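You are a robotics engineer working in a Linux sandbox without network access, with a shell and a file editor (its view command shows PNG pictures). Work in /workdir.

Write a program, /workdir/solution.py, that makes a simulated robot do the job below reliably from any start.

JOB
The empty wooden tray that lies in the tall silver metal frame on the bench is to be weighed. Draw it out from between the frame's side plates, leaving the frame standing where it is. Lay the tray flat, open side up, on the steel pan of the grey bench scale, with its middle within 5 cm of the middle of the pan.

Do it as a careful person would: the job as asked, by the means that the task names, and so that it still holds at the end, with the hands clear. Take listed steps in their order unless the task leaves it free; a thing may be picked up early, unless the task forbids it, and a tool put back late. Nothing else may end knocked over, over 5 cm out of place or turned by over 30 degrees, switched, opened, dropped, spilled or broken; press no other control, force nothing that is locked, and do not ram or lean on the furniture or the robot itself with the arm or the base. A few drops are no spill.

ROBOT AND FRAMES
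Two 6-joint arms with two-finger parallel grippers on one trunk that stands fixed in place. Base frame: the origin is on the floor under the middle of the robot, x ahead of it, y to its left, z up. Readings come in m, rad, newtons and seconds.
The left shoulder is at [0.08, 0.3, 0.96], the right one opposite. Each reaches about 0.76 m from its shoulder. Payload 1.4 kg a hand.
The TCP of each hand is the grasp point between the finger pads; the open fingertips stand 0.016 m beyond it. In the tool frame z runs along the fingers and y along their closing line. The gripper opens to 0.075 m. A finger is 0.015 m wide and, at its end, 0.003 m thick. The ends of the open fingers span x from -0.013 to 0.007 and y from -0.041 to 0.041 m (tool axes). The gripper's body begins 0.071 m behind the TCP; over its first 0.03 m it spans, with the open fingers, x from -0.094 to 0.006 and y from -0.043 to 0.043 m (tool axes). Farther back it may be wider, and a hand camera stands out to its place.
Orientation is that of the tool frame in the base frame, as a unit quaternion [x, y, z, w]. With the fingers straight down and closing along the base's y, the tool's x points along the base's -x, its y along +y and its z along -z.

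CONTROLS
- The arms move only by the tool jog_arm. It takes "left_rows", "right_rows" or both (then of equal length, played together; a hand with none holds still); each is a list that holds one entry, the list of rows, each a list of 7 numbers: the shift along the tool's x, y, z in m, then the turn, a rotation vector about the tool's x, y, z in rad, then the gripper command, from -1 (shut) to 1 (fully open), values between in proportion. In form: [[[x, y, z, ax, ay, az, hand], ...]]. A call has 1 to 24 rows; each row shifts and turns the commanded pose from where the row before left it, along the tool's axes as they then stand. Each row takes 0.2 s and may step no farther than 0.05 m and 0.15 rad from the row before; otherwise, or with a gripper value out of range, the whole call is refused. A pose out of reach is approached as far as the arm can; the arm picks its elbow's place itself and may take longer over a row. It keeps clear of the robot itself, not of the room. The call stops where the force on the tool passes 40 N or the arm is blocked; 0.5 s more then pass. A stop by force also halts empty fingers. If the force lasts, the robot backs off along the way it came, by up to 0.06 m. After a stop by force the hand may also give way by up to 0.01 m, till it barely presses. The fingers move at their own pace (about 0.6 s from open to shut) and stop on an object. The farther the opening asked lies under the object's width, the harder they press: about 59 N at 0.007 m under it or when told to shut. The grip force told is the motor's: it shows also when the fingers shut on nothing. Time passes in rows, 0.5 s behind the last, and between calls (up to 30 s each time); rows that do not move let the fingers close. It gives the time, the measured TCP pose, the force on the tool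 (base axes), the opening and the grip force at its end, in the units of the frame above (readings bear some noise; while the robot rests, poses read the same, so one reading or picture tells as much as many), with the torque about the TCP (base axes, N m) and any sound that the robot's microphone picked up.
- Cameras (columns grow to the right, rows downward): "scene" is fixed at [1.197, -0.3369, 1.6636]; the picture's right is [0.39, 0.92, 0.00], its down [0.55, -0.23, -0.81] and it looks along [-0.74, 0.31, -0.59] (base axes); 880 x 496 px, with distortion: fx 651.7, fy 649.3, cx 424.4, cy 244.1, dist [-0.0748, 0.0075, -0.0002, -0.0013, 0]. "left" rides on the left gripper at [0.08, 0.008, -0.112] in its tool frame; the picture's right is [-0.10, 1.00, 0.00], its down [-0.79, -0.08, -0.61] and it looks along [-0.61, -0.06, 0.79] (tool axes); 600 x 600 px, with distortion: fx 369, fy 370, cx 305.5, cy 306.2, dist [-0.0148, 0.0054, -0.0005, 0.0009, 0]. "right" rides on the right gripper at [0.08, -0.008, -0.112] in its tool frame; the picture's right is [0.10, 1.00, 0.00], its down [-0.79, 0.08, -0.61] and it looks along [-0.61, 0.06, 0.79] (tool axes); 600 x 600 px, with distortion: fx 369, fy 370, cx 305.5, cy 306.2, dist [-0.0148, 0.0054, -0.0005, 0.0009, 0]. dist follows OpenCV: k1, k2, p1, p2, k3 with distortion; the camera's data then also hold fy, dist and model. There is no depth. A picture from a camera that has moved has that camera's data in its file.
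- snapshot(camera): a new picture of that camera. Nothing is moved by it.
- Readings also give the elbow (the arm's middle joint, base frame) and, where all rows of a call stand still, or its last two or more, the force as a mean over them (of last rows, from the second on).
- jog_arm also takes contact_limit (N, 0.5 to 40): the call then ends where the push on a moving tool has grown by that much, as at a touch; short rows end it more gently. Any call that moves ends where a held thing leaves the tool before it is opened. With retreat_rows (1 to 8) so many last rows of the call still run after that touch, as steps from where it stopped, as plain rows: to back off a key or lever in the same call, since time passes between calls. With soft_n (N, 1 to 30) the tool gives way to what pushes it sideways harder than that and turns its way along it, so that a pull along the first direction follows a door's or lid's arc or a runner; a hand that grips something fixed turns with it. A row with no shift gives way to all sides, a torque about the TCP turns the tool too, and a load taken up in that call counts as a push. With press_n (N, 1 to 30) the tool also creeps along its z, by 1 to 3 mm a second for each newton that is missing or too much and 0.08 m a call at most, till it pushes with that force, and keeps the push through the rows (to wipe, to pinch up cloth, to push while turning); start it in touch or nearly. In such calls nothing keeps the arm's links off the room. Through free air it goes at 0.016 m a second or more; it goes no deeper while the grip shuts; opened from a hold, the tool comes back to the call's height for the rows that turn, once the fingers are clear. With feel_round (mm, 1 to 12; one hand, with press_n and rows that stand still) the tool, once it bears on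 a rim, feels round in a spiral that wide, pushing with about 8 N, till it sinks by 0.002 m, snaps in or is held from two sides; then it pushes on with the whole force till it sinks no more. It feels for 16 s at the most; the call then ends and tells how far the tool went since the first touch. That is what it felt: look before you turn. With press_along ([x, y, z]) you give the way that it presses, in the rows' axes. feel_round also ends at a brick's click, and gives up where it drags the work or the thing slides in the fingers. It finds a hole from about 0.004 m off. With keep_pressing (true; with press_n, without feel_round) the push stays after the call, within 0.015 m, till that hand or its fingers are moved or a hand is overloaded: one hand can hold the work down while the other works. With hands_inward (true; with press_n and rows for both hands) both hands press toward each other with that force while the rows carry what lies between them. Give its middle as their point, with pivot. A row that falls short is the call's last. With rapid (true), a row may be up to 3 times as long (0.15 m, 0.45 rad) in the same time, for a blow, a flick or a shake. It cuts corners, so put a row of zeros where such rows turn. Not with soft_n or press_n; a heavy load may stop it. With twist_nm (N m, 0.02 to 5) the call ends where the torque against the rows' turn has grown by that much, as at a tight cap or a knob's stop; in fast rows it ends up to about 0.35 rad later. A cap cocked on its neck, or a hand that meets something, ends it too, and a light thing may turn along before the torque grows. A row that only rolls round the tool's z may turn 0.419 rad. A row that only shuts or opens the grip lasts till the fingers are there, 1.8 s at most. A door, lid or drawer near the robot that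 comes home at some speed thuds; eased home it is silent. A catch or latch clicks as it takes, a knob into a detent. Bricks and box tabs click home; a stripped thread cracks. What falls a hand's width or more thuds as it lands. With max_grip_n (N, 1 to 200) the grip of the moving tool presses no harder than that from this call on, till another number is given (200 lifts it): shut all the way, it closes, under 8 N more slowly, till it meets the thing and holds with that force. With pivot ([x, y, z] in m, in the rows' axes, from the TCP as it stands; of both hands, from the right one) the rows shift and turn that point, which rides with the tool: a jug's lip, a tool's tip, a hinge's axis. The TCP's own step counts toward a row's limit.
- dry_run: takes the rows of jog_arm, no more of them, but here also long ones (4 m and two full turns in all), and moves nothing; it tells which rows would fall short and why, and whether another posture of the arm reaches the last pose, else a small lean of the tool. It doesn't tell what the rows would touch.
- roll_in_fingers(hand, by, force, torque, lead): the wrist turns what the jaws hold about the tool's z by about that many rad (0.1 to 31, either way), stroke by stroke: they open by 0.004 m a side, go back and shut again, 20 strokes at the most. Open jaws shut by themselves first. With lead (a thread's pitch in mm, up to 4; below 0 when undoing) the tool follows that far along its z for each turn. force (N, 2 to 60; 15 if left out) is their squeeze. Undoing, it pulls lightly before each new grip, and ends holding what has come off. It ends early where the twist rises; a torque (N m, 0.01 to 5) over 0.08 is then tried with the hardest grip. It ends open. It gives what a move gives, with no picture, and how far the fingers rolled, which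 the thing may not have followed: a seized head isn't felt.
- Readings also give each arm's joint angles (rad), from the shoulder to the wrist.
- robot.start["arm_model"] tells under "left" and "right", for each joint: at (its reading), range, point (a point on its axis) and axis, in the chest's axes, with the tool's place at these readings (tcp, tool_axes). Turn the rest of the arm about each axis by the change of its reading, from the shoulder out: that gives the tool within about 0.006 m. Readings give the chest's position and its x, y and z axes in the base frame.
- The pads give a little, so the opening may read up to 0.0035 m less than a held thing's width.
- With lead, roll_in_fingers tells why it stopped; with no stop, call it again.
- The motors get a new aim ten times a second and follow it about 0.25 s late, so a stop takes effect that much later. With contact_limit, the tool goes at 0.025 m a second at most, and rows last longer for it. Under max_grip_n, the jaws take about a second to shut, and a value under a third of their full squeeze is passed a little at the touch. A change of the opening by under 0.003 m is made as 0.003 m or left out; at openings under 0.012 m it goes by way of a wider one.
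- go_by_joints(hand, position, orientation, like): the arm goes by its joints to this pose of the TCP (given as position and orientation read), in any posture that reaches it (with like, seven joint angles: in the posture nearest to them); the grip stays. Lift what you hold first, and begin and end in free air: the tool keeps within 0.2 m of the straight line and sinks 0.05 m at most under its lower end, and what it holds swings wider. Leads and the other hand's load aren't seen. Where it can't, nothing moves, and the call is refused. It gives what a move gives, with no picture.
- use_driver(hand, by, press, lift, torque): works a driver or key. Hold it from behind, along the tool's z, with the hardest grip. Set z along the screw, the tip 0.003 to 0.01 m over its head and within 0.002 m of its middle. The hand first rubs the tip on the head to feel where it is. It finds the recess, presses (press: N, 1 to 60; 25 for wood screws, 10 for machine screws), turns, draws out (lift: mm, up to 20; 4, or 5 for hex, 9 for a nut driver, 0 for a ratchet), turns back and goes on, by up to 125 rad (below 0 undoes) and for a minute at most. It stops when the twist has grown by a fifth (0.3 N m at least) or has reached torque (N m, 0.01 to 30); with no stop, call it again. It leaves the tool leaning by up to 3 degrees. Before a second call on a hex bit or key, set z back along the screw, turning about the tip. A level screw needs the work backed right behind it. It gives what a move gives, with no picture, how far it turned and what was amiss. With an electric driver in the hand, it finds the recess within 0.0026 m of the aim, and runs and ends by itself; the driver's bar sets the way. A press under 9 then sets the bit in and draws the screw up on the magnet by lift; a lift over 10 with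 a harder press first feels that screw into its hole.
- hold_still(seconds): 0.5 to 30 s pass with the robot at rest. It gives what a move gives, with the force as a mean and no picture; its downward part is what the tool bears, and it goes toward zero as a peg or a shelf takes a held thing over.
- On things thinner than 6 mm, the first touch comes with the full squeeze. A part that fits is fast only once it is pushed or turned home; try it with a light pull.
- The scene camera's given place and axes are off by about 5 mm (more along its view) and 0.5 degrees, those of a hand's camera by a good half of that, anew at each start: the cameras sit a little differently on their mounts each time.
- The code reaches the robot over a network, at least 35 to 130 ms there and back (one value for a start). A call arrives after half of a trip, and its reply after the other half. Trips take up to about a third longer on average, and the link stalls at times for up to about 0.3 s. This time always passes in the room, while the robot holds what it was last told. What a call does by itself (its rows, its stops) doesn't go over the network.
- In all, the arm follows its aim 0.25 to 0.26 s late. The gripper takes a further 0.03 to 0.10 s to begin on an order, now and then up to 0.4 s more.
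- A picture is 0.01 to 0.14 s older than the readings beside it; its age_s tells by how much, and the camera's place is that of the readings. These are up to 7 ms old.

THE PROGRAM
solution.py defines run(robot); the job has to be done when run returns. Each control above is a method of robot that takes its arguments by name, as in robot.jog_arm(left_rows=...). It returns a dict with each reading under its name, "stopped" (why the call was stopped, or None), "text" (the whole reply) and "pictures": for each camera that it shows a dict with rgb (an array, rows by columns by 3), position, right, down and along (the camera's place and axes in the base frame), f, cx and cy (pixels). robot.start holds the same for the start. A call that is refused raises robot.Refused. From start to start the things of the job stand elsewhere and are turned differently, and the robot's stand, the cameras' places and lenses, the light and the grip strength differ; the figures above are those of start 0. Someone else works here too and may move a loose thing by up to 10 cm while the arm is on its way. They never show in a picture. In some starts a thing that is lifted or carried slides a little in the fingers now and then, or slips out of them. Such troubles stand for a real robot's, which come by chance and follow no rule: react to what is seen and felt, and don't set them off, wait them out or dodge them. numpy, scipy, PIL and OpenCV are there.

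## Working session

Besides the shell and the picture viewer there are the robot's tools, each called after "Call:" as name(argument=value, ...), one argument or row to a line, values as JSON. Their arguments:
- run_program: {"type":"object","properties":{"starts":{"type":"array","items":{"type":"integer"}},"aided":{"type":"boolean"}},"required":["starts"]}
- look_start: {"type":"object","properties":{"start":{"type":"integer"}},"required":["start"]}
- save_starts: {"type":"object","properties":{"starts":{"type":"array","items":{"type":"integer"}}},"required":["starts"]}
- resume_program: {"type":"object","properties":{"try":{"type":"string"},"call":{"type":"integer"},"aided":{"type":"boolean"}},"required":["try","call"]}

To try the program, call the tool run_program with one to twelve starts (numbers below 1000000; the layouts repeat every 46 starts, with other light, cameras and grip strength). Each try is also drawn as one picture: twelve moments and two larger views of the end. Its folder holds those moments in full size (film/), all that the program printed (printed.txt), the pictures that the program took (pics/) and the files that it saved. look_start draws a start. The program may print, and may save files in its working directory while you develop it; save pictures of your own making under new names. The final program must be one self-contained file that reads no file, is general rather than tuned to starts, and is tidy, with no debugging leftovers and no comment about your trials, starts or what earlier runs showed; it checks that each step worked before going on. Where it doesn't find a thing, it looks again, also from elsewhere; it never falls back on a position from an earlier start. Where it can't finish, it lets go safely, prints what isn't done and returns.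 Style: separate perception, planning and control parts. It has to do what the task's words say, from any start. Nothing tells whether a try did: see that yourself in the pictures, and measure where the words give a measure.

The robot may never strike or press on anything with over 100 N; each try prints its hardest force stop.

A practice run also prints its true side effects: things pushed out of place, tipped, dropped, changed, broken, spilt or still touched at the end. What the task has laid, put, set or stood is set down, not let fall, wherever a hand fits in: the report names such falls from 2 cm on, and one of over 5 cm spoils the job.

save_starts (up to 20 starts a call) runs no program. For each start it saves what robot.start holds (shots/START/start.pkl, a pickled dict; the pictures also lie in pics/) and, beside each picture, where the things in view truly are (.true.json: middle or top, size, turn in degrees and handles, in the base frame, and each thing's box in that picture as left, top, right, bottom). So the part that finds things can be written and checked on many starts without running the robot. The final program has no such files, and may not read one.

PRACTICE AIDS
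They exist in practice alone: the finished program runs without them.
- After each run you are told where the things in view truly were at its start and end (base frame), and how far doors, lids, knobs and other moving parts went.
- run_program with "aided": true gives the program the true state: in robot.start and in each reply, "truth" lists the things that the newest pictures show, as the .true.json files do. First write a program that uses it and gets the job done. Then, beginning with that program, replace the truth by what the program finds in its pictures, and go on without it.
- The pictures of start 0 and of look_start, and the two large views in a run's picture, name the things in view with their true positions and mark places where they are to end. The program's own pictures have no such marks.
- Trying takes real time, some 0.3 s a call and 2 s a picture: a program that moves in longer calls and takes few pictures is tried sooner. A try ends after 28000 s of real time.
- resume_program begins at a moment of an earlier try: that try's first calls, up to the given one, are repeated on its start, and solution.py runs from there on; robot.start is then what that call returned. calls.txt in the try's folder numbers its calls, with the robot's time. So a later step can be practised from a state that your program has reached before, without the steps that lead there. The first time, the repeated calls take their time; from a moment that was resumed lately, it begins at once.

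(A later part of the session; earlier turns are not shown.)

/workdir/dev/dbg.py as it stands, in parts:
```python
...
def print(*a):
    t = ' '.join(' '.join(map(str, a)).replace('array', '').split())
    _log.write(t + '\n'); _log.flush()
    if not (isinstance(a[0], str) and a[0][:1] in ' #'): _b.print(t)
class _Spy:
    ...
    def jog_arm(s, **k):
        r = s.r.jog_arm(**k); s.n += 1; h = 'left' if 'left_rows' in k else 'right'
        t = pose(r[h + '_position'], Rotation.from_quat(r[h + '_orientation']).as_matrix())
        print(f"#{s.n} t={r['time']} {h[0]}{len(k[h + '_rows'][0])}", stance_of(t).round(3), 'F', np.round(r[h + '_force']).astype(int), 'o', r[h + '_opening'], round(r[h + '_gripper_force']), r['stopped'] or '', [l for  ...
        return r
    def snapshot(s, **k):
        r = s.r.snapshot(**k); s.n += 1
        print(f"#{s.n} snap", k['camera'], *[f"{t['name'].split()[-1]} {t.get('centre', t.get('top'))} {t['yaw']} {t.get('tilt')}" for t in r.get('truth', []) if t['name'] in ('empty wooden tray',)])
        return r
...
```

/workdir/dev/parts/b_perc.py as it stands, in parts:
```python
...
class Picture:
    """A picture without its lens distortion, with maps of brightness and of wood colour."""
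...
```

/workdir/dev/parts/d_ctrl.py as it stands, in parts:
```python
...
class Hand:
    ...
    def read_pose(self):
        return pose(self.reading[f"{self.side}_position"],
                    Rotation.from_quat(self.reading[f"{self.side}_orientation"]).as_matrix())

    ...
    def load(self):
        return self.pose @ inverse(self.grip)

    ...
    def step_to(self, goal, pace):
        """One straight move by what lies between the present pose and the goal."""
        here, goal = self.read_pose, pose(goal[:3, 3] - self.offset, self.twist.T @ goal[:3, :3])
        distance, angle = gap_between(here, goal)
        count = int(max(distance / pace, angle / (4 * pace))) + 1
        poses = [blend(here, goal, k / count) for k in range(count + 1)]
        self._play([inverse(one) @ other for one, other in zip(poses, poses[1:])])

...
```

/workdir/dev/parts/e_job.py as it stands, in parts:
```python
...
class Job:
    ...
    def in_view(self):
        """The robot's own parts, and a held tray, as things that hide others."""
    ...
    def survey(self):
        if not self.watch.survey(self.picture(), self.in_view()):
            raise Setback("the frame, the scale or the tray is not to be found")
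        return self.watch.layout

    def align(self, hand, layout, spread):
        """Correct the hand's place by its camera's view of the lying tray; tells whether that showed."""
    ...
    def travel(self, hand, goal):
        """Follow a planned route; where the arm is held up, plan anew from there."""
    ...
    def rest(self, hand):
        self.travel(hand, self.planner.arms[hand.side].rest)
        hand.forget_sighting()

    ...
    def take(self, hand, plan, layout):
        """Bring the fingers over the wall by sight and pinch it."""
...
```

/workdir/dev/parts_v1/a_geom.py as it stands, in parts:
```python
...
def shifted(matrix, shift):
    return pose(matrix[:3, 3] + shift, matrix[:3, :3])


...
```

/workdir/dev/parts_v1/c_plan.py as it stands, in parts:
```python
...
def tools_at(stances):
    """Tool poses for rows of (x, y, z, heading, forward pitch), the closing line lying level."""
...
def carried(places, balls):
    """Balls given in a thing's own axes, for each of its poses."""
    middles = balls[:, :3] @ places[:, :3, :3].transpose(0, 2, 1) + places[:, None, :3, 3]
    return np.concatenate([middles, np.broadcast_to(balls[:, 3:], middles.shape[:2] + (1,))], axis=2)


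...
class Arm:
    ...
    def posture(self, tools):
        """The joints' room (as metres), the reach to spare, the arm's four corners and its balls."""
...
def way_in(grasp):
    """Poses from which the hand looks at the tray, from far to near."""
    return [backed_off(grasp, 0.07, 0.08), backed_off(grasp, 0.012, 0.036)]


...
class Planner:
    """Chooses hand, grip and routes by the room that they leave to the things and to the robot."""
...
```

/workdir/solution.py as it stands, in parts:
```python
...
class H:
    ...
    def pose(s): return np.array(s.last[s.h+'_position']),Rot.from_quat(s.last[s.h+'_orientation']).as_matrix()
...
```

Call:
resume_program(
  try="013_start5",
  call=27,
  aided=true,
)

```text
start 5: the program ran to its end; ended at 62 s after 12 calls; force stops 0; side effects: empty tray is still touched; picture: runs/014_start5/film.png
truly, at the start (base frame, m): empty wooden tray middle [0.58, -0.275, 0.897], turned -90.0 degrees; bench scale pan top [0.64, 0.055, 0.985], turned -90.0 degrees; left bench drawer middle [0.449, 0.4, 0.752], slid to 0.0 (shut 0.0, open 0.36); right bench drawer middle [0.449, -0.5, 0.752], slid to 0.0 (shut 0.0, open 0.36); metal frame middle [0.58, -0.275, 1.045], turned -90.0 degrees; bench scale middle [0.62, 0.055, 1.06], turned -90.0 degrees; brass cartridge middle [0.642, -0.555, 0.893], turned 3.0 degrees
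truly, at the end (base frame, m): empty wooden tray middle [0.456, -0.275, 0.896], turned -91.0 degrees; bench scale pan top [0.64, 0.055, 0.985], turned -90.0 degrees; bench scale tare button middle [0.446, -0.005, 0.944], slid to -0.0 (shut 0.0, open 0.002); metal frame middle [0.58, -0.275, 1.045], turned -90.0 degrees; bench scale middle [0.62, 0.055, 1.06], turned -90.0 degrees; left bench drawer middle [0.449, 0.4, 0.752], slid to 0.0 (shut 0.0, open 0.36); brass cartridge middle [0.664, -0.555, 0.893], turned 3.0 degrees
truly, parts that move: left bench drawer slides from 0 (shut) to 360 (open) mm: 0 at the start, 0 to 0 on the way, 0 at the end; right bench drawer slides from 0 (shut) to 360 (open) mm: 0 at the start, 0 to 0 on the way, 0 at the end; bench scale tare button slides from 0 (shut) to 2 (open) mm: -0 at the start, -0 to -0 on the way, -0 at the end
['stopped', 'text', 'every row is in reach', 'truth', 'pictures']
50.8 0.0041 0.0 [0.3681, -0.2057, 0.8976]
51.9 0.0036 59.5 [0.3681, -0.2057, 0.8976]
53.0 0.0036 59.7 [0.3681, -0.2057, 0.8976]
54.1 0.0036 58.7 [0.3681, -0.2057, 0.8976]
55.4 0.0036 58.2 [0.3681, -0.2057, 0.8976]
56.5 0.0036 59.3 [0.368, -0.2057, 0.8976]
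57.6 0.0036 59.0 [0.368, -0.2057, 0.8976]
58.7 0.0036 58.7 [0.368, -0.2057, 0.8976]
59.8 0.0036 58.5 [0.368, -0.2057, 0.8976]
60.9 0.0036 58.8 [0.368, -0.2057, 0.8976]
```

```bash
cd /workdir/dev; cat > x1.py <<'EOF'


def both(robot, hands, shift, pace):
    rows = {}
    n = int(np.linalg.norm(shift) / pace) + 1
    for h in hands:
        d = h.pose[:3, :3].T @ np.array(shift) / n
        rows[f"{h.side}_rows"] = [[[*map(float, d), 0, 0, 0, -1.0]] * n]
    r = robot.jog_arm(**rows)
    for h in hands: h.reading = r
    t = [(x['centre'], x['tilt']) for x in robot.snapshot(camera='scene').get('truth', []) if x['name'] == 'empty wooden tray']
    _b.print(r['time'], *[(h.read_pose[:3, 3].round(3), h.opening, round(r[h.side + '_gripper_force']), np.round(r[h.side + '_force']).astype(int)) for h in hands], t, r['stopped'] or '')


def run(robot):
    J = Job(_Spy(robot))
    J.watch.survey(Picture(robot.start["pictures"]["scene"]), J.in_view())
    for hand in J.hands.values():
        hand.step_to(shifted(hand.pose, (-0.01, 0, max(0.0, 0.98 - hand.pose[2, 3]))), BRISK)
        J.rest(hand)
    lay = J.survey()
    for side, y in (('left', 0.0705), ('right', -0.0705)):
        plan = Plan(side, tools_at([-0.1016, y, 0.0095, 0, np.radians(49)])[0], None)
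        h = J.hands[side]
        J.travel(h, way_in(lay.tray @ plan.grip)[0])
        J.align(h, lay, FAR_SPREAD)
        J.take(h, plan, lay)
    hs = list(J.hands.values())
    for k in range(7): both(robot, hs, (-0.03, 0, 0.0005), 0.01)
    for k in range(8): both(robot, hs, (0, 0, 0.012), 0.01)
    for k in range(4): both(robot, hs, (0, 0.03, 0.01), 0.01)
EOF
cat parts/*.py dbg.py x1.py > ../solution.py
```

```text
(no output)
```

Call:
run_program(
  starts=[2,4],
  aided=true,
)

```text
start 2: the program ran to its end; ended at 78 s after 72 calls; force stops 0; side effects: frame cell was pushed out of place; empty tray is still touched; empty tray doesn't lie flat; picture: runs/015_start2/film.png
truly, at the start (base frame, m): empty wooden tray middle [0.518, -0.03, 0.897], turned -90.0 degrees; bench scale pan top [0.574, 0.3, 0.98], turned -90.0 degrees; bench scale tare button middle [0.382, 0.24, 0.932], slid to -0.0 (shut 0.0, open 0.002); brass cartridge middle [0.58, -0.31, 0.893], turned 3.0 degrees; bench scale middle [0.551, 0.3, 1.054], turned -90.0 degrees; right bench drawer middle [0.549, -0.2, 0.752], slid to 0.0 (shut 0.0, open 0.36); brass cartridge middle [0.602, -0.31, 0.893], turned 3.0 degrees; brass cartridge middle [0.623, -0.31, 0.893], turned 3.0 degrees; brass cartridge middle [0.645, -0.31, 0.893], turned 3.0 degrees; brass cartridge middle [0.602, -0.51, 0.893], turned 3.0 degrees; brass cartridge middle [0.58, -0.51, 0.893], turned 3.0 degrees; brass cartridge middle [0.666, -0.31, 0.893], turned 3.0 degrees; part-filled wooden tray middle [0.688, -0.31, 0.893], turned -90.0 degrees; brass cartridge middle [0.645, -0.51, 0.893], turned 3.0 degrees; brass cartridge middle [0.623, -0.51, 0.893], turned 3.0 degrees; brass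 cartridge middle [0.71, -0.31, 0.893], turned 3.0 degrees
truly, at the end (base frame, m): empty wooden tray middle [0.322, 0.079, 0.972], turned -93.0 degrees; bench scale pan top [0.574, 0.3, 0.98], turned -90.0 degrees; bench scale tare button middle [0.382, 0.24, 0.932], slid to -0.0 (shut 0.0, open 0.002); metal frame middle [0.494, 0.073, 1.045], turned -91.0 degrees; bench scale middle [0.551, 0.3, 1.054], turned -90.0 degrees
truly, parts that move: bench scale tare button slides from 0 (shut) to 2 (open) mm: -0 at the start, -0 to -0 on the way, -0 at the end; right bench drawer slides from 0 (shut) to 360 (open) mm: 0 at the start, 0 to 0 on the way, 0 at the end
 (array([ 0.251, -0.089,  0.921]), 0.0045, 58, array([ 0, -2,  0])) [([0.359, -0.028, 0.902], 2)] stopped in row 4 (right hand): the arm was blocked (forearm on the other arm); the commanded pose is now the measured one
62.6 (array([0.259, 0.056, 0.908]), 0.0045, 58, array([0, 1, 0])) (array([ 0.239, -0.089,  0.922]), 0.0047, 58, array([ 8, -4,  3])) [([0.349, -0.028, 0.902], 2)] 
63.8 (array([0.257, 0.057, 0.909]), 0.0045, 58, array([-1, -2,  1])) (array([ 0.237, -0.09 ,  0.923]), 0.0045, 58, array([2, 2, 1])) [([0.346, -0.028, 0.903], 2)] stopped in row 2 (left hand): the arm was blocked (forearm on the other arm); the commanded pose is now the measured one
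65.0 (array([0.257, 0.056, 0.915]), 0.0045, 58, array([ 0,  0, -3])) (array([ 0.237, -0.09 ,  0.929]), 0.0045, 58, array([ 2,  1, -3])) [([0.346, -0.029, 0.909], 2)] 
66.1 (array([0.257, 0.056, 0.927]), 0.0045, 58, array([ 0,  0, -4])) (array([ 0.236, -0.091,  0.941]), 0.0045, 57, array([ 2,  1, -3])) [([0.345, -0.029, 0.92], 3)] 
67.2 (array([0.256, 0.056, 0.937]), 0.0045, 58, array([-1,  0, -6])) (array([ 0.236, -0.091,  0.951]), 0.0047, 58, array([ 3,  0, -4])) [([0.344, -0.029, 0.929], 3)] 
68.4 (array([0.255, 0.056, 0.946]), 0.0045, 58, array([ 0,  1, -5])) (array([ 0.234, -0.091,  0.96 ]), 0.0047, 57, array([ 6,  1, -6])) [([0.342, -0.029, 0.934], 5)] 
69.6 (array([0.254, 0.057, 0.958]), 0.0045, 58, array([-2,  3, -6])) (array([ 0.233, -0.091,  0.972]), 0.0047, 58, array([ 6,  1, -8])) [([0.34, -0.029, 0.94], 8)] 
70.7 (array([0.25 , 0.056, 0.966]), 0.0045, 58, array([-1,  2, -7])) (array([ 0.229, -0.092,  0.98 ]), 0.005, 58, array([ 7,  0, -8])) [([0.335, -0.029, 0.944], 10)] 
71.9 (array([0.246, 0.056, 0.975]), 0.0045, 58, array([-2,  3, -8])) (array([ 0.226, -0.092,  0.989]), 0.005, 58, array([  8,   0, -10])) [([0.33, -0.029, 0.949], 13)] 
73.4 (array([0.242, 0.08 , 0.984]), 0.004, 58, array([-4, -6, -2])) (array([ 0.22 , -0.069,  1.002]), 0.0055, 58, array([ 8, -7, -8])) [([0.323, -0.007, 0.955], 16)] 
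75.0 (array([0.241, 0.11 , 0.995]), 0.004, 58, array([-6, -7, -3])) (array([ 0.222, -0.038,  1.016]), 0.006, 58, array([ 9, -7, -7])) [([0.321, 0.025, 0.962], 19)] 
76.6 (array([0.243, 0.14 , 1.009]), 0.004, 58, array([ -9, -11,  -4])) (array([ 0.227, -0.006,  1.031]), 0.006, 58, array([11, -8, -4])) [([0.322, 0.058, 0.969], 23)] 
78.1 (array([0.25 , 0.166, 1.018]), 0.0037, 58, array([-1, -8, -7])) (array([0.223, 0.02 , 1.036]), 0.0045, 58, array([ 0, -2, -3])) [([0.322, 0.079, 0.972], 25)]

start 4: the program ran to its end; ended at 75 s after 72 calls; force stops 0; side effects: empty tray is still touched; picture: runs/015_start4/film.png
truly, at the start (base frame, m): empty wooden tray middle [0.517, 0.07, 0.897], turned -90.0 degrees; bench scale tare button middle [0.381, 0.34, 0.932], slid to -0.0 (shut 0.0, open 0.002); brass cartridge middle [0.579, -0.41, 0.893], turned 3.0 degrees; brass cartridge middle [0.601, -0.41, 0.893], turned 3.0 degrees; brass cartridge middle [0.622, -0.41, 0.893], turned 3.0 degrees; right bench drawer middle [0.549, -0.1, 0.752], slid to 0.0 (shut 0.0, open 0.36); brass cartridge middle [0.644, -0.41, 0.893], turned 3.0 degrees; bench scale middle [0.55, 0.4, 1.054], turned -90.0 degrees; brass cartridge middle [0.665, -0.41, 0.893], turned 3.0 degrees; part-filled wooden tray middle [0.687, -0.21, 0.893], turned -90.0 degrees; full wooden tray middle [0.687, -0.41, 0.893], turned -90.0 degrees
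truly, at the end (base frame, m): empty wooden tray middle [0.327, 0.189, 1.026], turned -91.0 degrees; bench scale tare button middle [0.381, 0.34, 0.932], slid to -0.0 (shut 0.0, open 0.002); metal frame middle [0.517, 0.073, 1.045], turned -92.0 degrees; bench scale middle [0.55, 0.4, 1.054], turned -90.0 degrees
truly, parts that move: bench scale tare button slides from 0 (shut) to 2 (open) mm: -0 at the start, -0 to -0 on the way, -0 at the end; right bench drawer slides from 0 (shut) to 360 (open) mm: 0 at the start, 0 to 0 on the way, 0 at the end
6, 53, array([1, 7, 0])) [([0.401, 0.075, 0.898], 1)] 
57.8 (array([0.273, 0.148, 0.902]), 0.0038, 53, array([ 7, -3, -1])) (array([0.259, 0.016, 0.912]), 0.0036, 53, array([1, 3, 1])) [([0.371, 0.075, 0.899], 1)] 
59.2 (array([0.247, 0.146, 0.903]), 0.0042, 53, array([6, 9, 0])) (array([0.231, 0.014, 0.914]), 0.0042, 53, array([ 5, -4,  0])) [([0.345, 0.072, 0.9], 1)] 
60.3 (array([0.233, 0.146, 0.903]), 0.0044, 53, array([ 7, 12,  0])) (array([0.216, 0.014, 0.915]), 0.0043, 53, array([ 5, -9,  1])) [([0.331, 0.071, 0.901], 2)] 
61.4 (array([0.23 , 0.144, 0.91 ]), 0.0044, 53, array([ 4, 11, -4])) (array([0.213, 0.012, 0.922]), 0.0044, 53, array([  5, -10,  -2])) [([0.327, 0.069, 0.907], 2)] 
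62.4 (array([0.23 , 0.144, 0.923]), 0.0044, 53, array([ 4, 11, -5])) (array([0.212, 0.012, 0.935]), 0.0044, 53, array([  6, -10,  -3])) [([0.327, 0.069, 0.92], 2)] 
63.5 (array([0.23 , 0.144, 0.936]), 0.0044, 53, array([ 3, 10, -5])) (array([0.212, 0.012, 0.948]), 0.0044, 53, array([ 4, -8, -2])) [([0.327, 0.069, 0.933], 2)] 
64.5 (array([0.229, 0.144, 0.948]), 0.0044, 53, array([ 4, 10, -4])) (array([0.211, 0.011, 0.96 ]), 0.0044, 53, array([ 5, -8, -4])) [([0.326, 0.069, 0.945], 2)] 
65.7 (array([0.229, 0.143, 0.96 ]), 0.0044, 53, array([ 3, 10, -5])) (array([0.21 , 0.011, 0.972]), 0.0044, 53, array([ 5, -7, -3])) [([0.325, 0.068, 0.958], 2)] 
66.7 (array([0.228, 0.142, 0.973]), 0.0044, 53, array([ 3,  9, -4])) (array([0.209, 0.01 , 0.985]), 0.0046, 53, array([ 5, -7, -1])) [([0.323, 0.067, 0.971], 2)] 
67.8 (array([0.228, 0.143, 0.986]), 0.0044, 53, array([ 3,  8, -4])) (array([0.209, 0.01 , 0.998]), 0.0046, 53, array([ 5, -6, -3])) [([0.323, 0.067, 0.983], 2)] 
68.8 (array([0.228, 0.143, 0.998]), 0.0044, 53, array([ 0,  8, -6])) (array([0.209, 0.01 , 1.01 ]), 0.0046, 53, array([ 6, -6, -4])) [([0.323, 0.067, 0.996], 2)] 
70.3 (array([0.231, 0.164, 1.011]), 0.0042, 53, array([ 0, -4, -1])) (array([0.207, 0.031, 1.022]), 0.0044, 53, array([  2, -10,  -2])) [([0.324, 0.085, 1.007], 2)] 
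71.8 (array([0.231, 0.203, 1.016]), 0.0036, 53, array([-1, -7,  0])) (array([0.211, 0.071, 1.025]), 0.0036, 53, array([ 2, -2, -3])) [([0.327, 0.128, 1.009], 2)] 
73.2 (array([0.233, 0.232, 1.024]), 0.0036, 53, array([-1, -6,  1])) (array([0.212, 0.1  , 1.035]), 0.0038, 53, array([ 2, -2, -5])) [([0.328, 0.158, 1.018], 2)] 
74.7 (array([0.234, 0.261, 1.033]), 0.0036, 53, array([ 0, -8, -3])) (array([0.212, 0.131, 1.044]), 0.0039, 53, array([ 2, -6, -7])) [([0.327, 0.189, 1.026], 3)]
```

```bash
cd /workdir/dev; grep -h "^[0-9]" ../runs/015_start2/printed.txt | head -8 | sed 's/array//g' | tr -s ' ' | cut -c1-220; echo; grep -h "^[0-9]" ../runs/015_start4/printed.txt | head -7 | sed 's/array//g' | tr -s ' '| cut -c1-220; grep "^#.* [lr][0-9]" ../runs/015_start2/dbg.txt | tail -12 | cut -c1-90; ls ../runs/015_start2/pics/*scene.png | tail -19 | head -9; ls ../runs/015_start2/film
```

```text
53.4 (([0.401, 0.049, 0.896]), 0.0035, 58, ([ 4, -4, -1])) (([ 0.388, -0.094, 0.916]), 0.0035, 58, ([4, 2, 1])) [([0.494, -0.031, 0.898], 0)] 
55.0 (([0.37 , 0.05 , 0.898]), 0.0035, 58, ([ 4, -5, -2])) (([ 0.357, -0.094, 0.916]), 0.0035, 57, ([6, 5, 1])) [([0.463, -0.03, 0.898], 0)] 
56.3 (([0.35 , 0.05 , 0.899]), 0.0035, 58, ([ 3, -2, -2])) (([ 0.336, -0.093, 0.916]), 0.0035, 58, ([5, 2, 2])) [([0.443, -0.03, 0.898], 0)] 
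57.9 (([0.324, 0.049, 0.901]), 0.004, 58, ([ 0, 1, -1])) (([ 0.309, -0.094, 0.917]), 0.0037, 58, ([ 7, -8, 1])) [([0.416, -0.032, 0.899], 1)] 
59.4 (([0.298, 0.051, 0.904]), 0.0043, 58, ([-2, 5, -2])) (([ 0.28 , -0.092, 0.919]), 0.004, 59, ([ 14, -10, 3])) [([0.389, -0.031, 0.901], 1)] 
61.5 (([0.269, 0.056, 0.907]), 0.0043, 58, ([ 1, -1, 0])) (([ 0.251, -0.089, 0.921]), 0.0045, 58, ([ 0, -2, 0])) [([0.359, -0.028, 0.902], 2)] stopped in row 4 (right hand): the arm was blocked (forearm on the other arm)
62.6 (([0.259, 0.056, 0.908]), 0.0045, 58, ([0, 1, 0])) (([ 0.239, -0.089, 0.922]), 0.0047, 58, ([ 8, -4, 3])) [([0.349, -0.028, 0.902], 2)] 
63.8 (([0.257, 0.057, 0.909]), 0.0045, 58, ([-1, -2, 1])) (([ 0.237, -0.09 , 0.923]), 0.0045, 58, ([2, 2, 1])) [([0.346, -0.028, 0.903], 2)] stopped in row 2 (left hand): the arm was blocked (forearm on the other arm); t

51.9 (([0.398, 0.142, 0.899]), 0.0036, 53, ([ 3, -3, -1])) (([0.387, 0.01 , 0.914]), 0.0036, 54, ([2, 4, 2])) [([0.494, 0.071, 0.898], 1)] 
53.4 (([0.366, 0.144, 0.899]), 0.0036, 53, ([ 7, -4, -1])) (([0.356, 0.012, 0.913]), 0.0036, 53, ([2, 5, 1])) [([0.463, 0.073, 0.898], 1)] 
54.8 (([0.334, 0.146, 0.899]), 0.0036, 53, ([ 4, -3, -2])) (([0.323, 0.014, 0.912]), 0.0036, 53, ([2, 5, 1])) [([0.431, 0.075, 0.898], 1)] 
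56.3 (([0.304, 0.147, 0.9 ]), 0.0036, 53, ([ 7, -5, -4])) (([0.291, 0.015, 0.912]), 0.0036, 53, ([1, 7, 0])) [([0.401, 0.075, 0.898], 1)] 
57.8 (([0.273, 0.148, 0.902]), 0.0038, 53, ([ 7, -3, -1])) (([0.259, 0.016, 0.912]), 0.0036, 53, ([1, 3, 1])) [([0.371, 0.075, 0.899], 1)] 
59.2 (([0.247, 0.146, 0.903]), 0.0042, 53, ([6, 9, 0])) (([0.231, 0.014, 0.914]), 0.0042, 53, ([ 5, -4, 0])) [([0.345, 0.072, 0.9], 1)] 
60.3 (([0.233, 0.146, 0.903]), 0.0044, 53, ([ 7, 12, 0])) (([0.216, 0.014, 0.915]), 0.0043, 53, ([ 5, -9, 1])) [([0.331, 0.071, 0.901], 2)] 
#18 t=33.5 l1 [ 0.414 0.052 0.934 -0.02 0.801] F [-3 3 -1] o 0.034 0
#20 t=35.7 l4 [ 0.426 0.046 0.901 -0.016 0.79 ] F [-2 0 3] o 0.034 0
#21 t=36.5 l1 [ 0.425 0.049 0.896 -0.013 0.789] F [ 1 -2 0] o 0.034 0
#23 t=39.0 l4 [ 0.426 0.05 0.896 -0.011 0.79 ] F [ 2 -2 2] o 0.0035 58
#24 t=40.4 r4 [ 0.272 -0.417 1.053 -0.666 0.554] F [ 0 -2 3] o 0.034 0
#25 t=41.8 r4 [ 0.298 -0.309 1.032 -0.438 0.65 ] F [ 2 -2 3] o 0.034 0
#26 t=43.3 r4 [ 0.323 -0.199 1.008 -0.222 0.758] F [-1 -2 2] o 0.034 0
#27 t=44.7 r4 [ 0.348 -0.096 0.983 -0.013 0.845] F [-3 -6 -1] o 0.034 0
#29 t=46.6 r3 [ 0.402 -0.089 0.958 0.021 0.886] F [-1 1 3] o 0.034 0
#30 t=47.4 r1 [ 0.4 -0.092 0.953 0.026 0.873] F [1 1 1] o 0.034 0
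#32 t=49.6 r4 [ 0.412 -0.096 0.916 0.015 0.868] F [-2 -1 1] o 0.034 0
#34 t=52.0 r4 [ 0.413 -0.096 0.916 0.014 0.874] F [-1 1 1] o 0.0035 58
../runs/015_start2/pics/045_scene.png
../runs/015_start2/pics/047_scene.png
../runs/015_start2/pics/049_scene.png
../runs/015_start2/pics/051_scene.png
../runs/015_start2/pics/053_scene.png
../runs/015_start2/pics/055_scene.png
../runs/015_start2/pics/057_scene.png
../runs/015_start2/pics/059_scene.png
../runs/015_start2/pics/061_scene.png
00_0s.png
01_18s.png
02_25s.png
03_42s.png
04_54s.png
05_58s.png
06_62s.png
07_65s.png
08_69s.png
09_72s.png
10_75s.png
11_78s.png
```

```bash
cd /workdir/dev; python3 - <<'EOF'
import cv2,numpy as np
ims=[cv2.resize(cv2.convertScaleAbs(cv2.imread(f'/workdir/runs/015_start2/pics/{n}_scene.png')[0:250,180:620],alpha=1.6),None,fx=1.6,fy=1.6,interpolation=cv2.INTER_CUBIC) for n in('049','059')]
cv2.imwrite('a.jpg',np.hstack(ims),[1,90])
EOF
cat > t9.py <<'EOF'
from vis import *
P=Planner(L.load(2))
def g(l,r):
    out=[]
    for side,s in(('left',l),('right',r)):
        T=tools_at(s); _,_,c,arm=P.arms[side].posture(T); out.append((np.array([x[0] for x in c]),np.concatenate([carried(T,HAND_BALLS),arm],1)[0]))
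    A,B=out[0][1],out[1][1]
    D=np.linalg.norm(A[:,None,:3]-B[None,:,:3],axis=2)-A[:,None,3]-B[None,:,3]
    i,j=np.unravel_index(D.argmin(),D.shape); print(l[:2],r[:2],'gap %.0f'%(D.min()*1e3),i,j,'hands %.0f'%(D[:18,:18].min()*1e3),'knuckles',out[0][0][2].round(3),out[1][0][2].round(3),'wrists',out[0][0][3].round(3),out[1][0][3].round(3))
for l,r in [((.401,.049,.896),(.388,-.094,.916)),((.37,.05,.898),(.357,-.094,.916)),((.35,.05,.899),(.336,-.093,.916)),((.324,.049,.901),(.309,-.094,.917)),((.298,.051,.904),(.28,-.092,.919)),((.269,.056,.907),(.251,-.089,.921)),((.257,.057,.909),(.237,-.09,.923)),((.304,.147,.9),(.291,.015,.912)),((.273,.148,.902),(.259,.016,.912)),((.247,.146,.903),(.231,.014,.914)),((.233,.146,.903),(.216,.014,.915))]:
    g((*l,-.01,.79),(*r,.014,.874))
EOF
python3 t9.py
```

```text
(0.401, 0.049) (0.388, -0.094) gap 32 22 22 hands 43 knuckles [0.283 0.08  1.104] [ 0.252 -0.128  1.111] wrists [0.314 0.05  1.044] [ 0.289 -0.095  1.056]
(0.37, 0.05) (0.357, -0.094) gap 29 22 22 hands 44 knuckles [0.255 0.082 1.107] [ 0.225 -0.13   1.113] wrists [0.283 0.051 1.046] [ 0.258 -0.095  1.056]
(0.35, 0.05) (0.336, -0.093) gap 26 22 22 hands 43 knuckles [0.237 0.082 1.109] [ 0.207 -0.129  1.114] wrists [0.263 0.051 1.047] [ 0.237 -0.094  1.056]
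(0.324, 0.049) (0.309, -0.094) gap 22 22 22 hands 43 knuckles [0.215 0.081 1.113] [ 0.184 -0.13   1.117] wrists [0.237 0.05  1.049] [ 0.21  -0.095  1.057]
(0.298, 0.051) (0.28, -0.092) gap 19 22 22 hands 44 knuckles [0.193 0.082 1.118] [ 0.161 -0.127  1.122] wrists [0.211 0.052 1.052] [ 0.181 -0.093  1.059]
(0.269, 0.056) (0.251, -0.089) gap 16 22 22 hands 45 knuckles [0.168 0.085 1.122] [ 0.139 -0.12   1.128] wrists [0.182 0.057 1.055] [ 0.152 -0.09   1.061]
(0.257, 0.057) (0.237, -0.09) gap 16 22 22 hands 48 knuckles [0.158 0.084 1.125] [ 0.127 -0.119  1.131] wrists [0.17  0.058 1.057] [ 0.138 -0.091  1.063]
(0.304, 0.147) (0.291, 0.015) gap 12 22 22 hands 32 knuckles [0.185 0.178 1.108] [ 0.179 -0.016  1.119] wrists [0.217 0.148 1.048] [0.192 0.014 1.052]
(0.273, 0.148) (0.259, 0.016) gap 8 22 22 hands 32 knuckles [0.16  0.18  1.112] [ 0.152 -0.01   1.122] wrists [0.186 0.149 1.05 ] [0.16  0.015 1.052]
(0.247, 0.146) (0.231, 0.014) gap 5 22 22 hands 32 knuckles [0.14  0.177 1.116] [ 0.127 -0.007  1.126] wrists [0.16  0.147 1.051] [0.132 0.013 1.054]
(0.233, 0.146) (0.216, 0.014) gap 3 22 22 hands 32 knuckles [0.13  0.176 1.117] [ 0.114 -0.004  1.128] wrists [0.146 0.147 1.051] [0.117 0.013 1.055]
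```

View /workdir/dev/a.jpg

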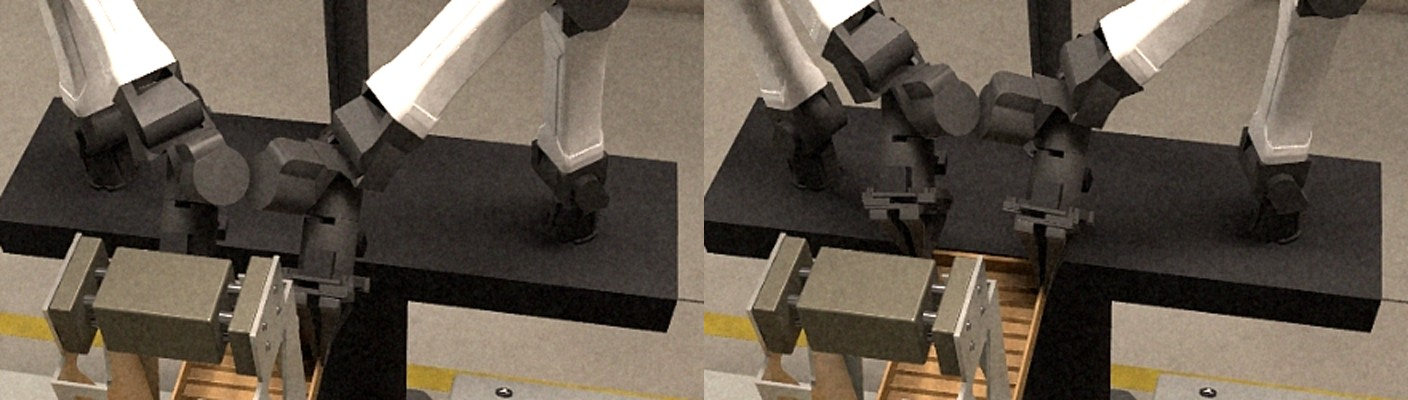

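```bash
cd /workdir/dev; ls ../runs/013_start15/pics/*.png | xargs -n1 basename | tr '\n' ' '; grep -n "snap scene\|tray fit\|from pan" ../runs/013_start15/dbg.txt | sed -n 14,30p | cut -c1-100
```

```text
000_left.png 000_right.png 000_scene.png 014_scene.png 021_scene.png 022_left.png 026_left.png 029_left.png 033_left.png 036_scene.png 039_scene.png 042_scene.png 046_left.png 047_scene.png 053_left.png 054_scene.png 076_scene.png 082_scene.png 083_left.png 087_left.png 090_left.png 097_left.png 098_scene.png 103_left.png 104_scene.png 124_scene.png 54:#35 snap scene tray [0.399, -0.175, 0.895] -90.0 1
61:#40 snap scene tray [0.399, -0.174, 0.925] -90.0 2
69:#46 snap scene tray [0.628, 0.13, 1.035] -90.0 15
89:#64 snap scene tray [0.653, 0.2, 0.998] -89.0 0
90:tray fit [ 0.63 -0.2 0.898] 0.18 37 0.0
91:tray fit [0.649 0.203 0.998] 0.76 125 0.79
92:tray fit [0.825 0.028 0.893] 0.14 25 0.0
93:tray from pan -0.017 0.056 0.013
100:#69 snap scene tray [0.653, 0.2, 0.998] -89.0 0
101:tray fit [ 0.63 -0.2 0.898] 0.18 38 0.0
102:tray fit [0.648 0.203 0.998] 0.73 122 0.81
103:tray fit [0.503 0.233 0.894] 0.6 49 0.0
121:#83 snap scene tray [0.653, 0.204, 1.021] -89.0 2
129:#89 snap scene tray [0.638, 0.147, 1.039] -90.0 1
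149:#107 snap scene tray [0.662, 0.145, 0.998] -90.0 0
150:tray fit [ 0.63 -0.2 0.898] 0.18 40 0.0
151:tray fit [0.659 0.147 0.998] 0.85 149 0.75
```

```bash
cd /workdir/dev; ls -la . parts; cat mk.sh; wc -l parts/*.py
```

```text
.:
total 2944
drwxr-xr-x 4 agent agent   4096 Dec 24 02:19 .
drwxr-xr-x 8 agent agent   4096 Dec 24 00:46 ..
-rw-r--r-- 1 agent agent 120500 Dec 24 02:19 a.jpg
-rw-r--r-- 1 agent agent  84615 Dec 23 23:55 b.jpg
-rw-r--r-- 1 agent agent  20891 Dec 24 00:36 bound.pkl
-rw-r--r-- 1 agent agent   2949 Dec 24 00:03 cal.py
-rw-r--r-- 1 agent agent    522 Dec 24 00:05 cf.txt
-rw-r--r-- 1 agent agent    830 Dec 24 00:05 cs.txt
-rw-r--r-- 1 agent agent   1285 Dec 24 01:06 dbg.py
-rw-r--r-- 1 agent agent    559 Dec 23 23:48 e1.py
-rw-r--r-- 1 agent agent   2352 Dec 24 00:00 e2.py
-rw-r--r-- 1 agent agent   1329 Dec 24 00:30 e3.py
-rw-r--r-- 1 agent agent   1062 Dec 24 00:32 e4.py
-rw-r--r-- 1 agent agent   1827 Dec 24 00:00 expbase.py
-rw-r--r-- 1 agent agent   3408 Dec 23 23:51 lib.py
-rwxr-xr-x 1 agent agent    217 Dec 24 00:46 mk.sh
-rw-r--r-- 1 agent agent    730 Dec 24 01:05 mm.py
-rw-r--r-- 1 agent agent    532 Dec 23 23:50 mont.py
drwxr-xr-x 2 agent agent   4096 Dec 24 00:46 parts
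drwxr-xr-x 2 agent agent   4096 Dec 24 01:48 parts_v1
-rw-r--r-- 1 agent agent   1150 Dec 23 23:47 reach.py
-rw-r--r-- 1 agent agent    531 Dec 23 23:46 sh2.py
-rw-r--r-- 1 agent agent    489 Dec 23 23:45 sheet.py
-rw-r--r-- 1 agent agent 462045 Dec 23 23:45 sheet0.jpg
-rw-r--r-- 1 agent agent 463542 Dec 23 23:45 sheet12.jpg
-rw-r--r-- 1 agent agent 466422 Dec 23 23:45 sheet18.jpg
-rw-r--r-- 1 agent agent 462947 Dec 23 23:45 sheet24.jpg
-rw-r--r-- 1 agent agent 318748 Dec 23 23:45 sheet30.jpg
-rw-r--r-- 1 agent agent 465575 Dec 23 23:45 sheet6.jpg
-rw-r--r-- 1 agent agent    890 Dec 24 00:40 t1.py
-rw-r--r-- 1 agent agent   1012 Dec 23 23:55 t2.py
-rw-r--r-- 1 agent agent    560 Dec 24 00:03 t3.py
-rw-r--r-- 1 agent agent   1370 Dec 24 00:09 t4.py
-rw-r--r-- 1 agent agent   1297 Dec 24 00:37 t5.py
-rw-r--r-- 1 agent agent   1076 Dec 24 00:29 t6.py
-rw-r--r-- 1 agent agent    860 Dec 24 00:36 t7.py
-rw-r--r-- 1 agent agent   1329 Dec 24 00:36 t8.py
-rw-r--r-- 1 agent agent   1044 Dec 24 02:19 t9.py
-rw-r--r-- 1 agent agent    839 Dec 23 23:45 tab.py
-rw-r--r-- 1 agent agent   1321 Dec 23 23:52 vis.py
-rw-r--r-- 1 agent agent   1419 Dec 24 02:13 x1.py

parts:
total 76
drwxr-xr-x 2 agent agent  4096 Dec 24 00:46 .
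drwxr-xr-x 4 agent agent  4096 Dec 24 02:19 ..
-rw-r--r-- 1 agent agent  6460 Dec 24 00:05 a_geom.py
-rw-r--r-- 1 agent agent 22604 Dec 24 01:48 b_perc.py
-rw-r--r-- 1 agent agent 15913 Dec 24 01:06 c_plan.py
-rw-r--r-- 1 agent agent  4459 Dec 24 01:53 d_ctrl.py
-rw-r--r-- 1 agent agent  8516 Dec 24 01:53 e_job.py
#!/bin/bash
cd /workdir/dev
if [ "$1" = final ]; then cat parts/*.py | grep -v '# DEBUG$' > ../solution.py; else cat parts/*.py dbg.py > ../solution.py; fi
python3 -m py_compile ../solution.py && wc -l ../solution.py
  168 parts/a_geom.py
  420 parts/b_perc.py
  289 parts/c_plan.py
  109 parts/d_ctrl.py
  188 parts/e_job.py
 1174 total
```

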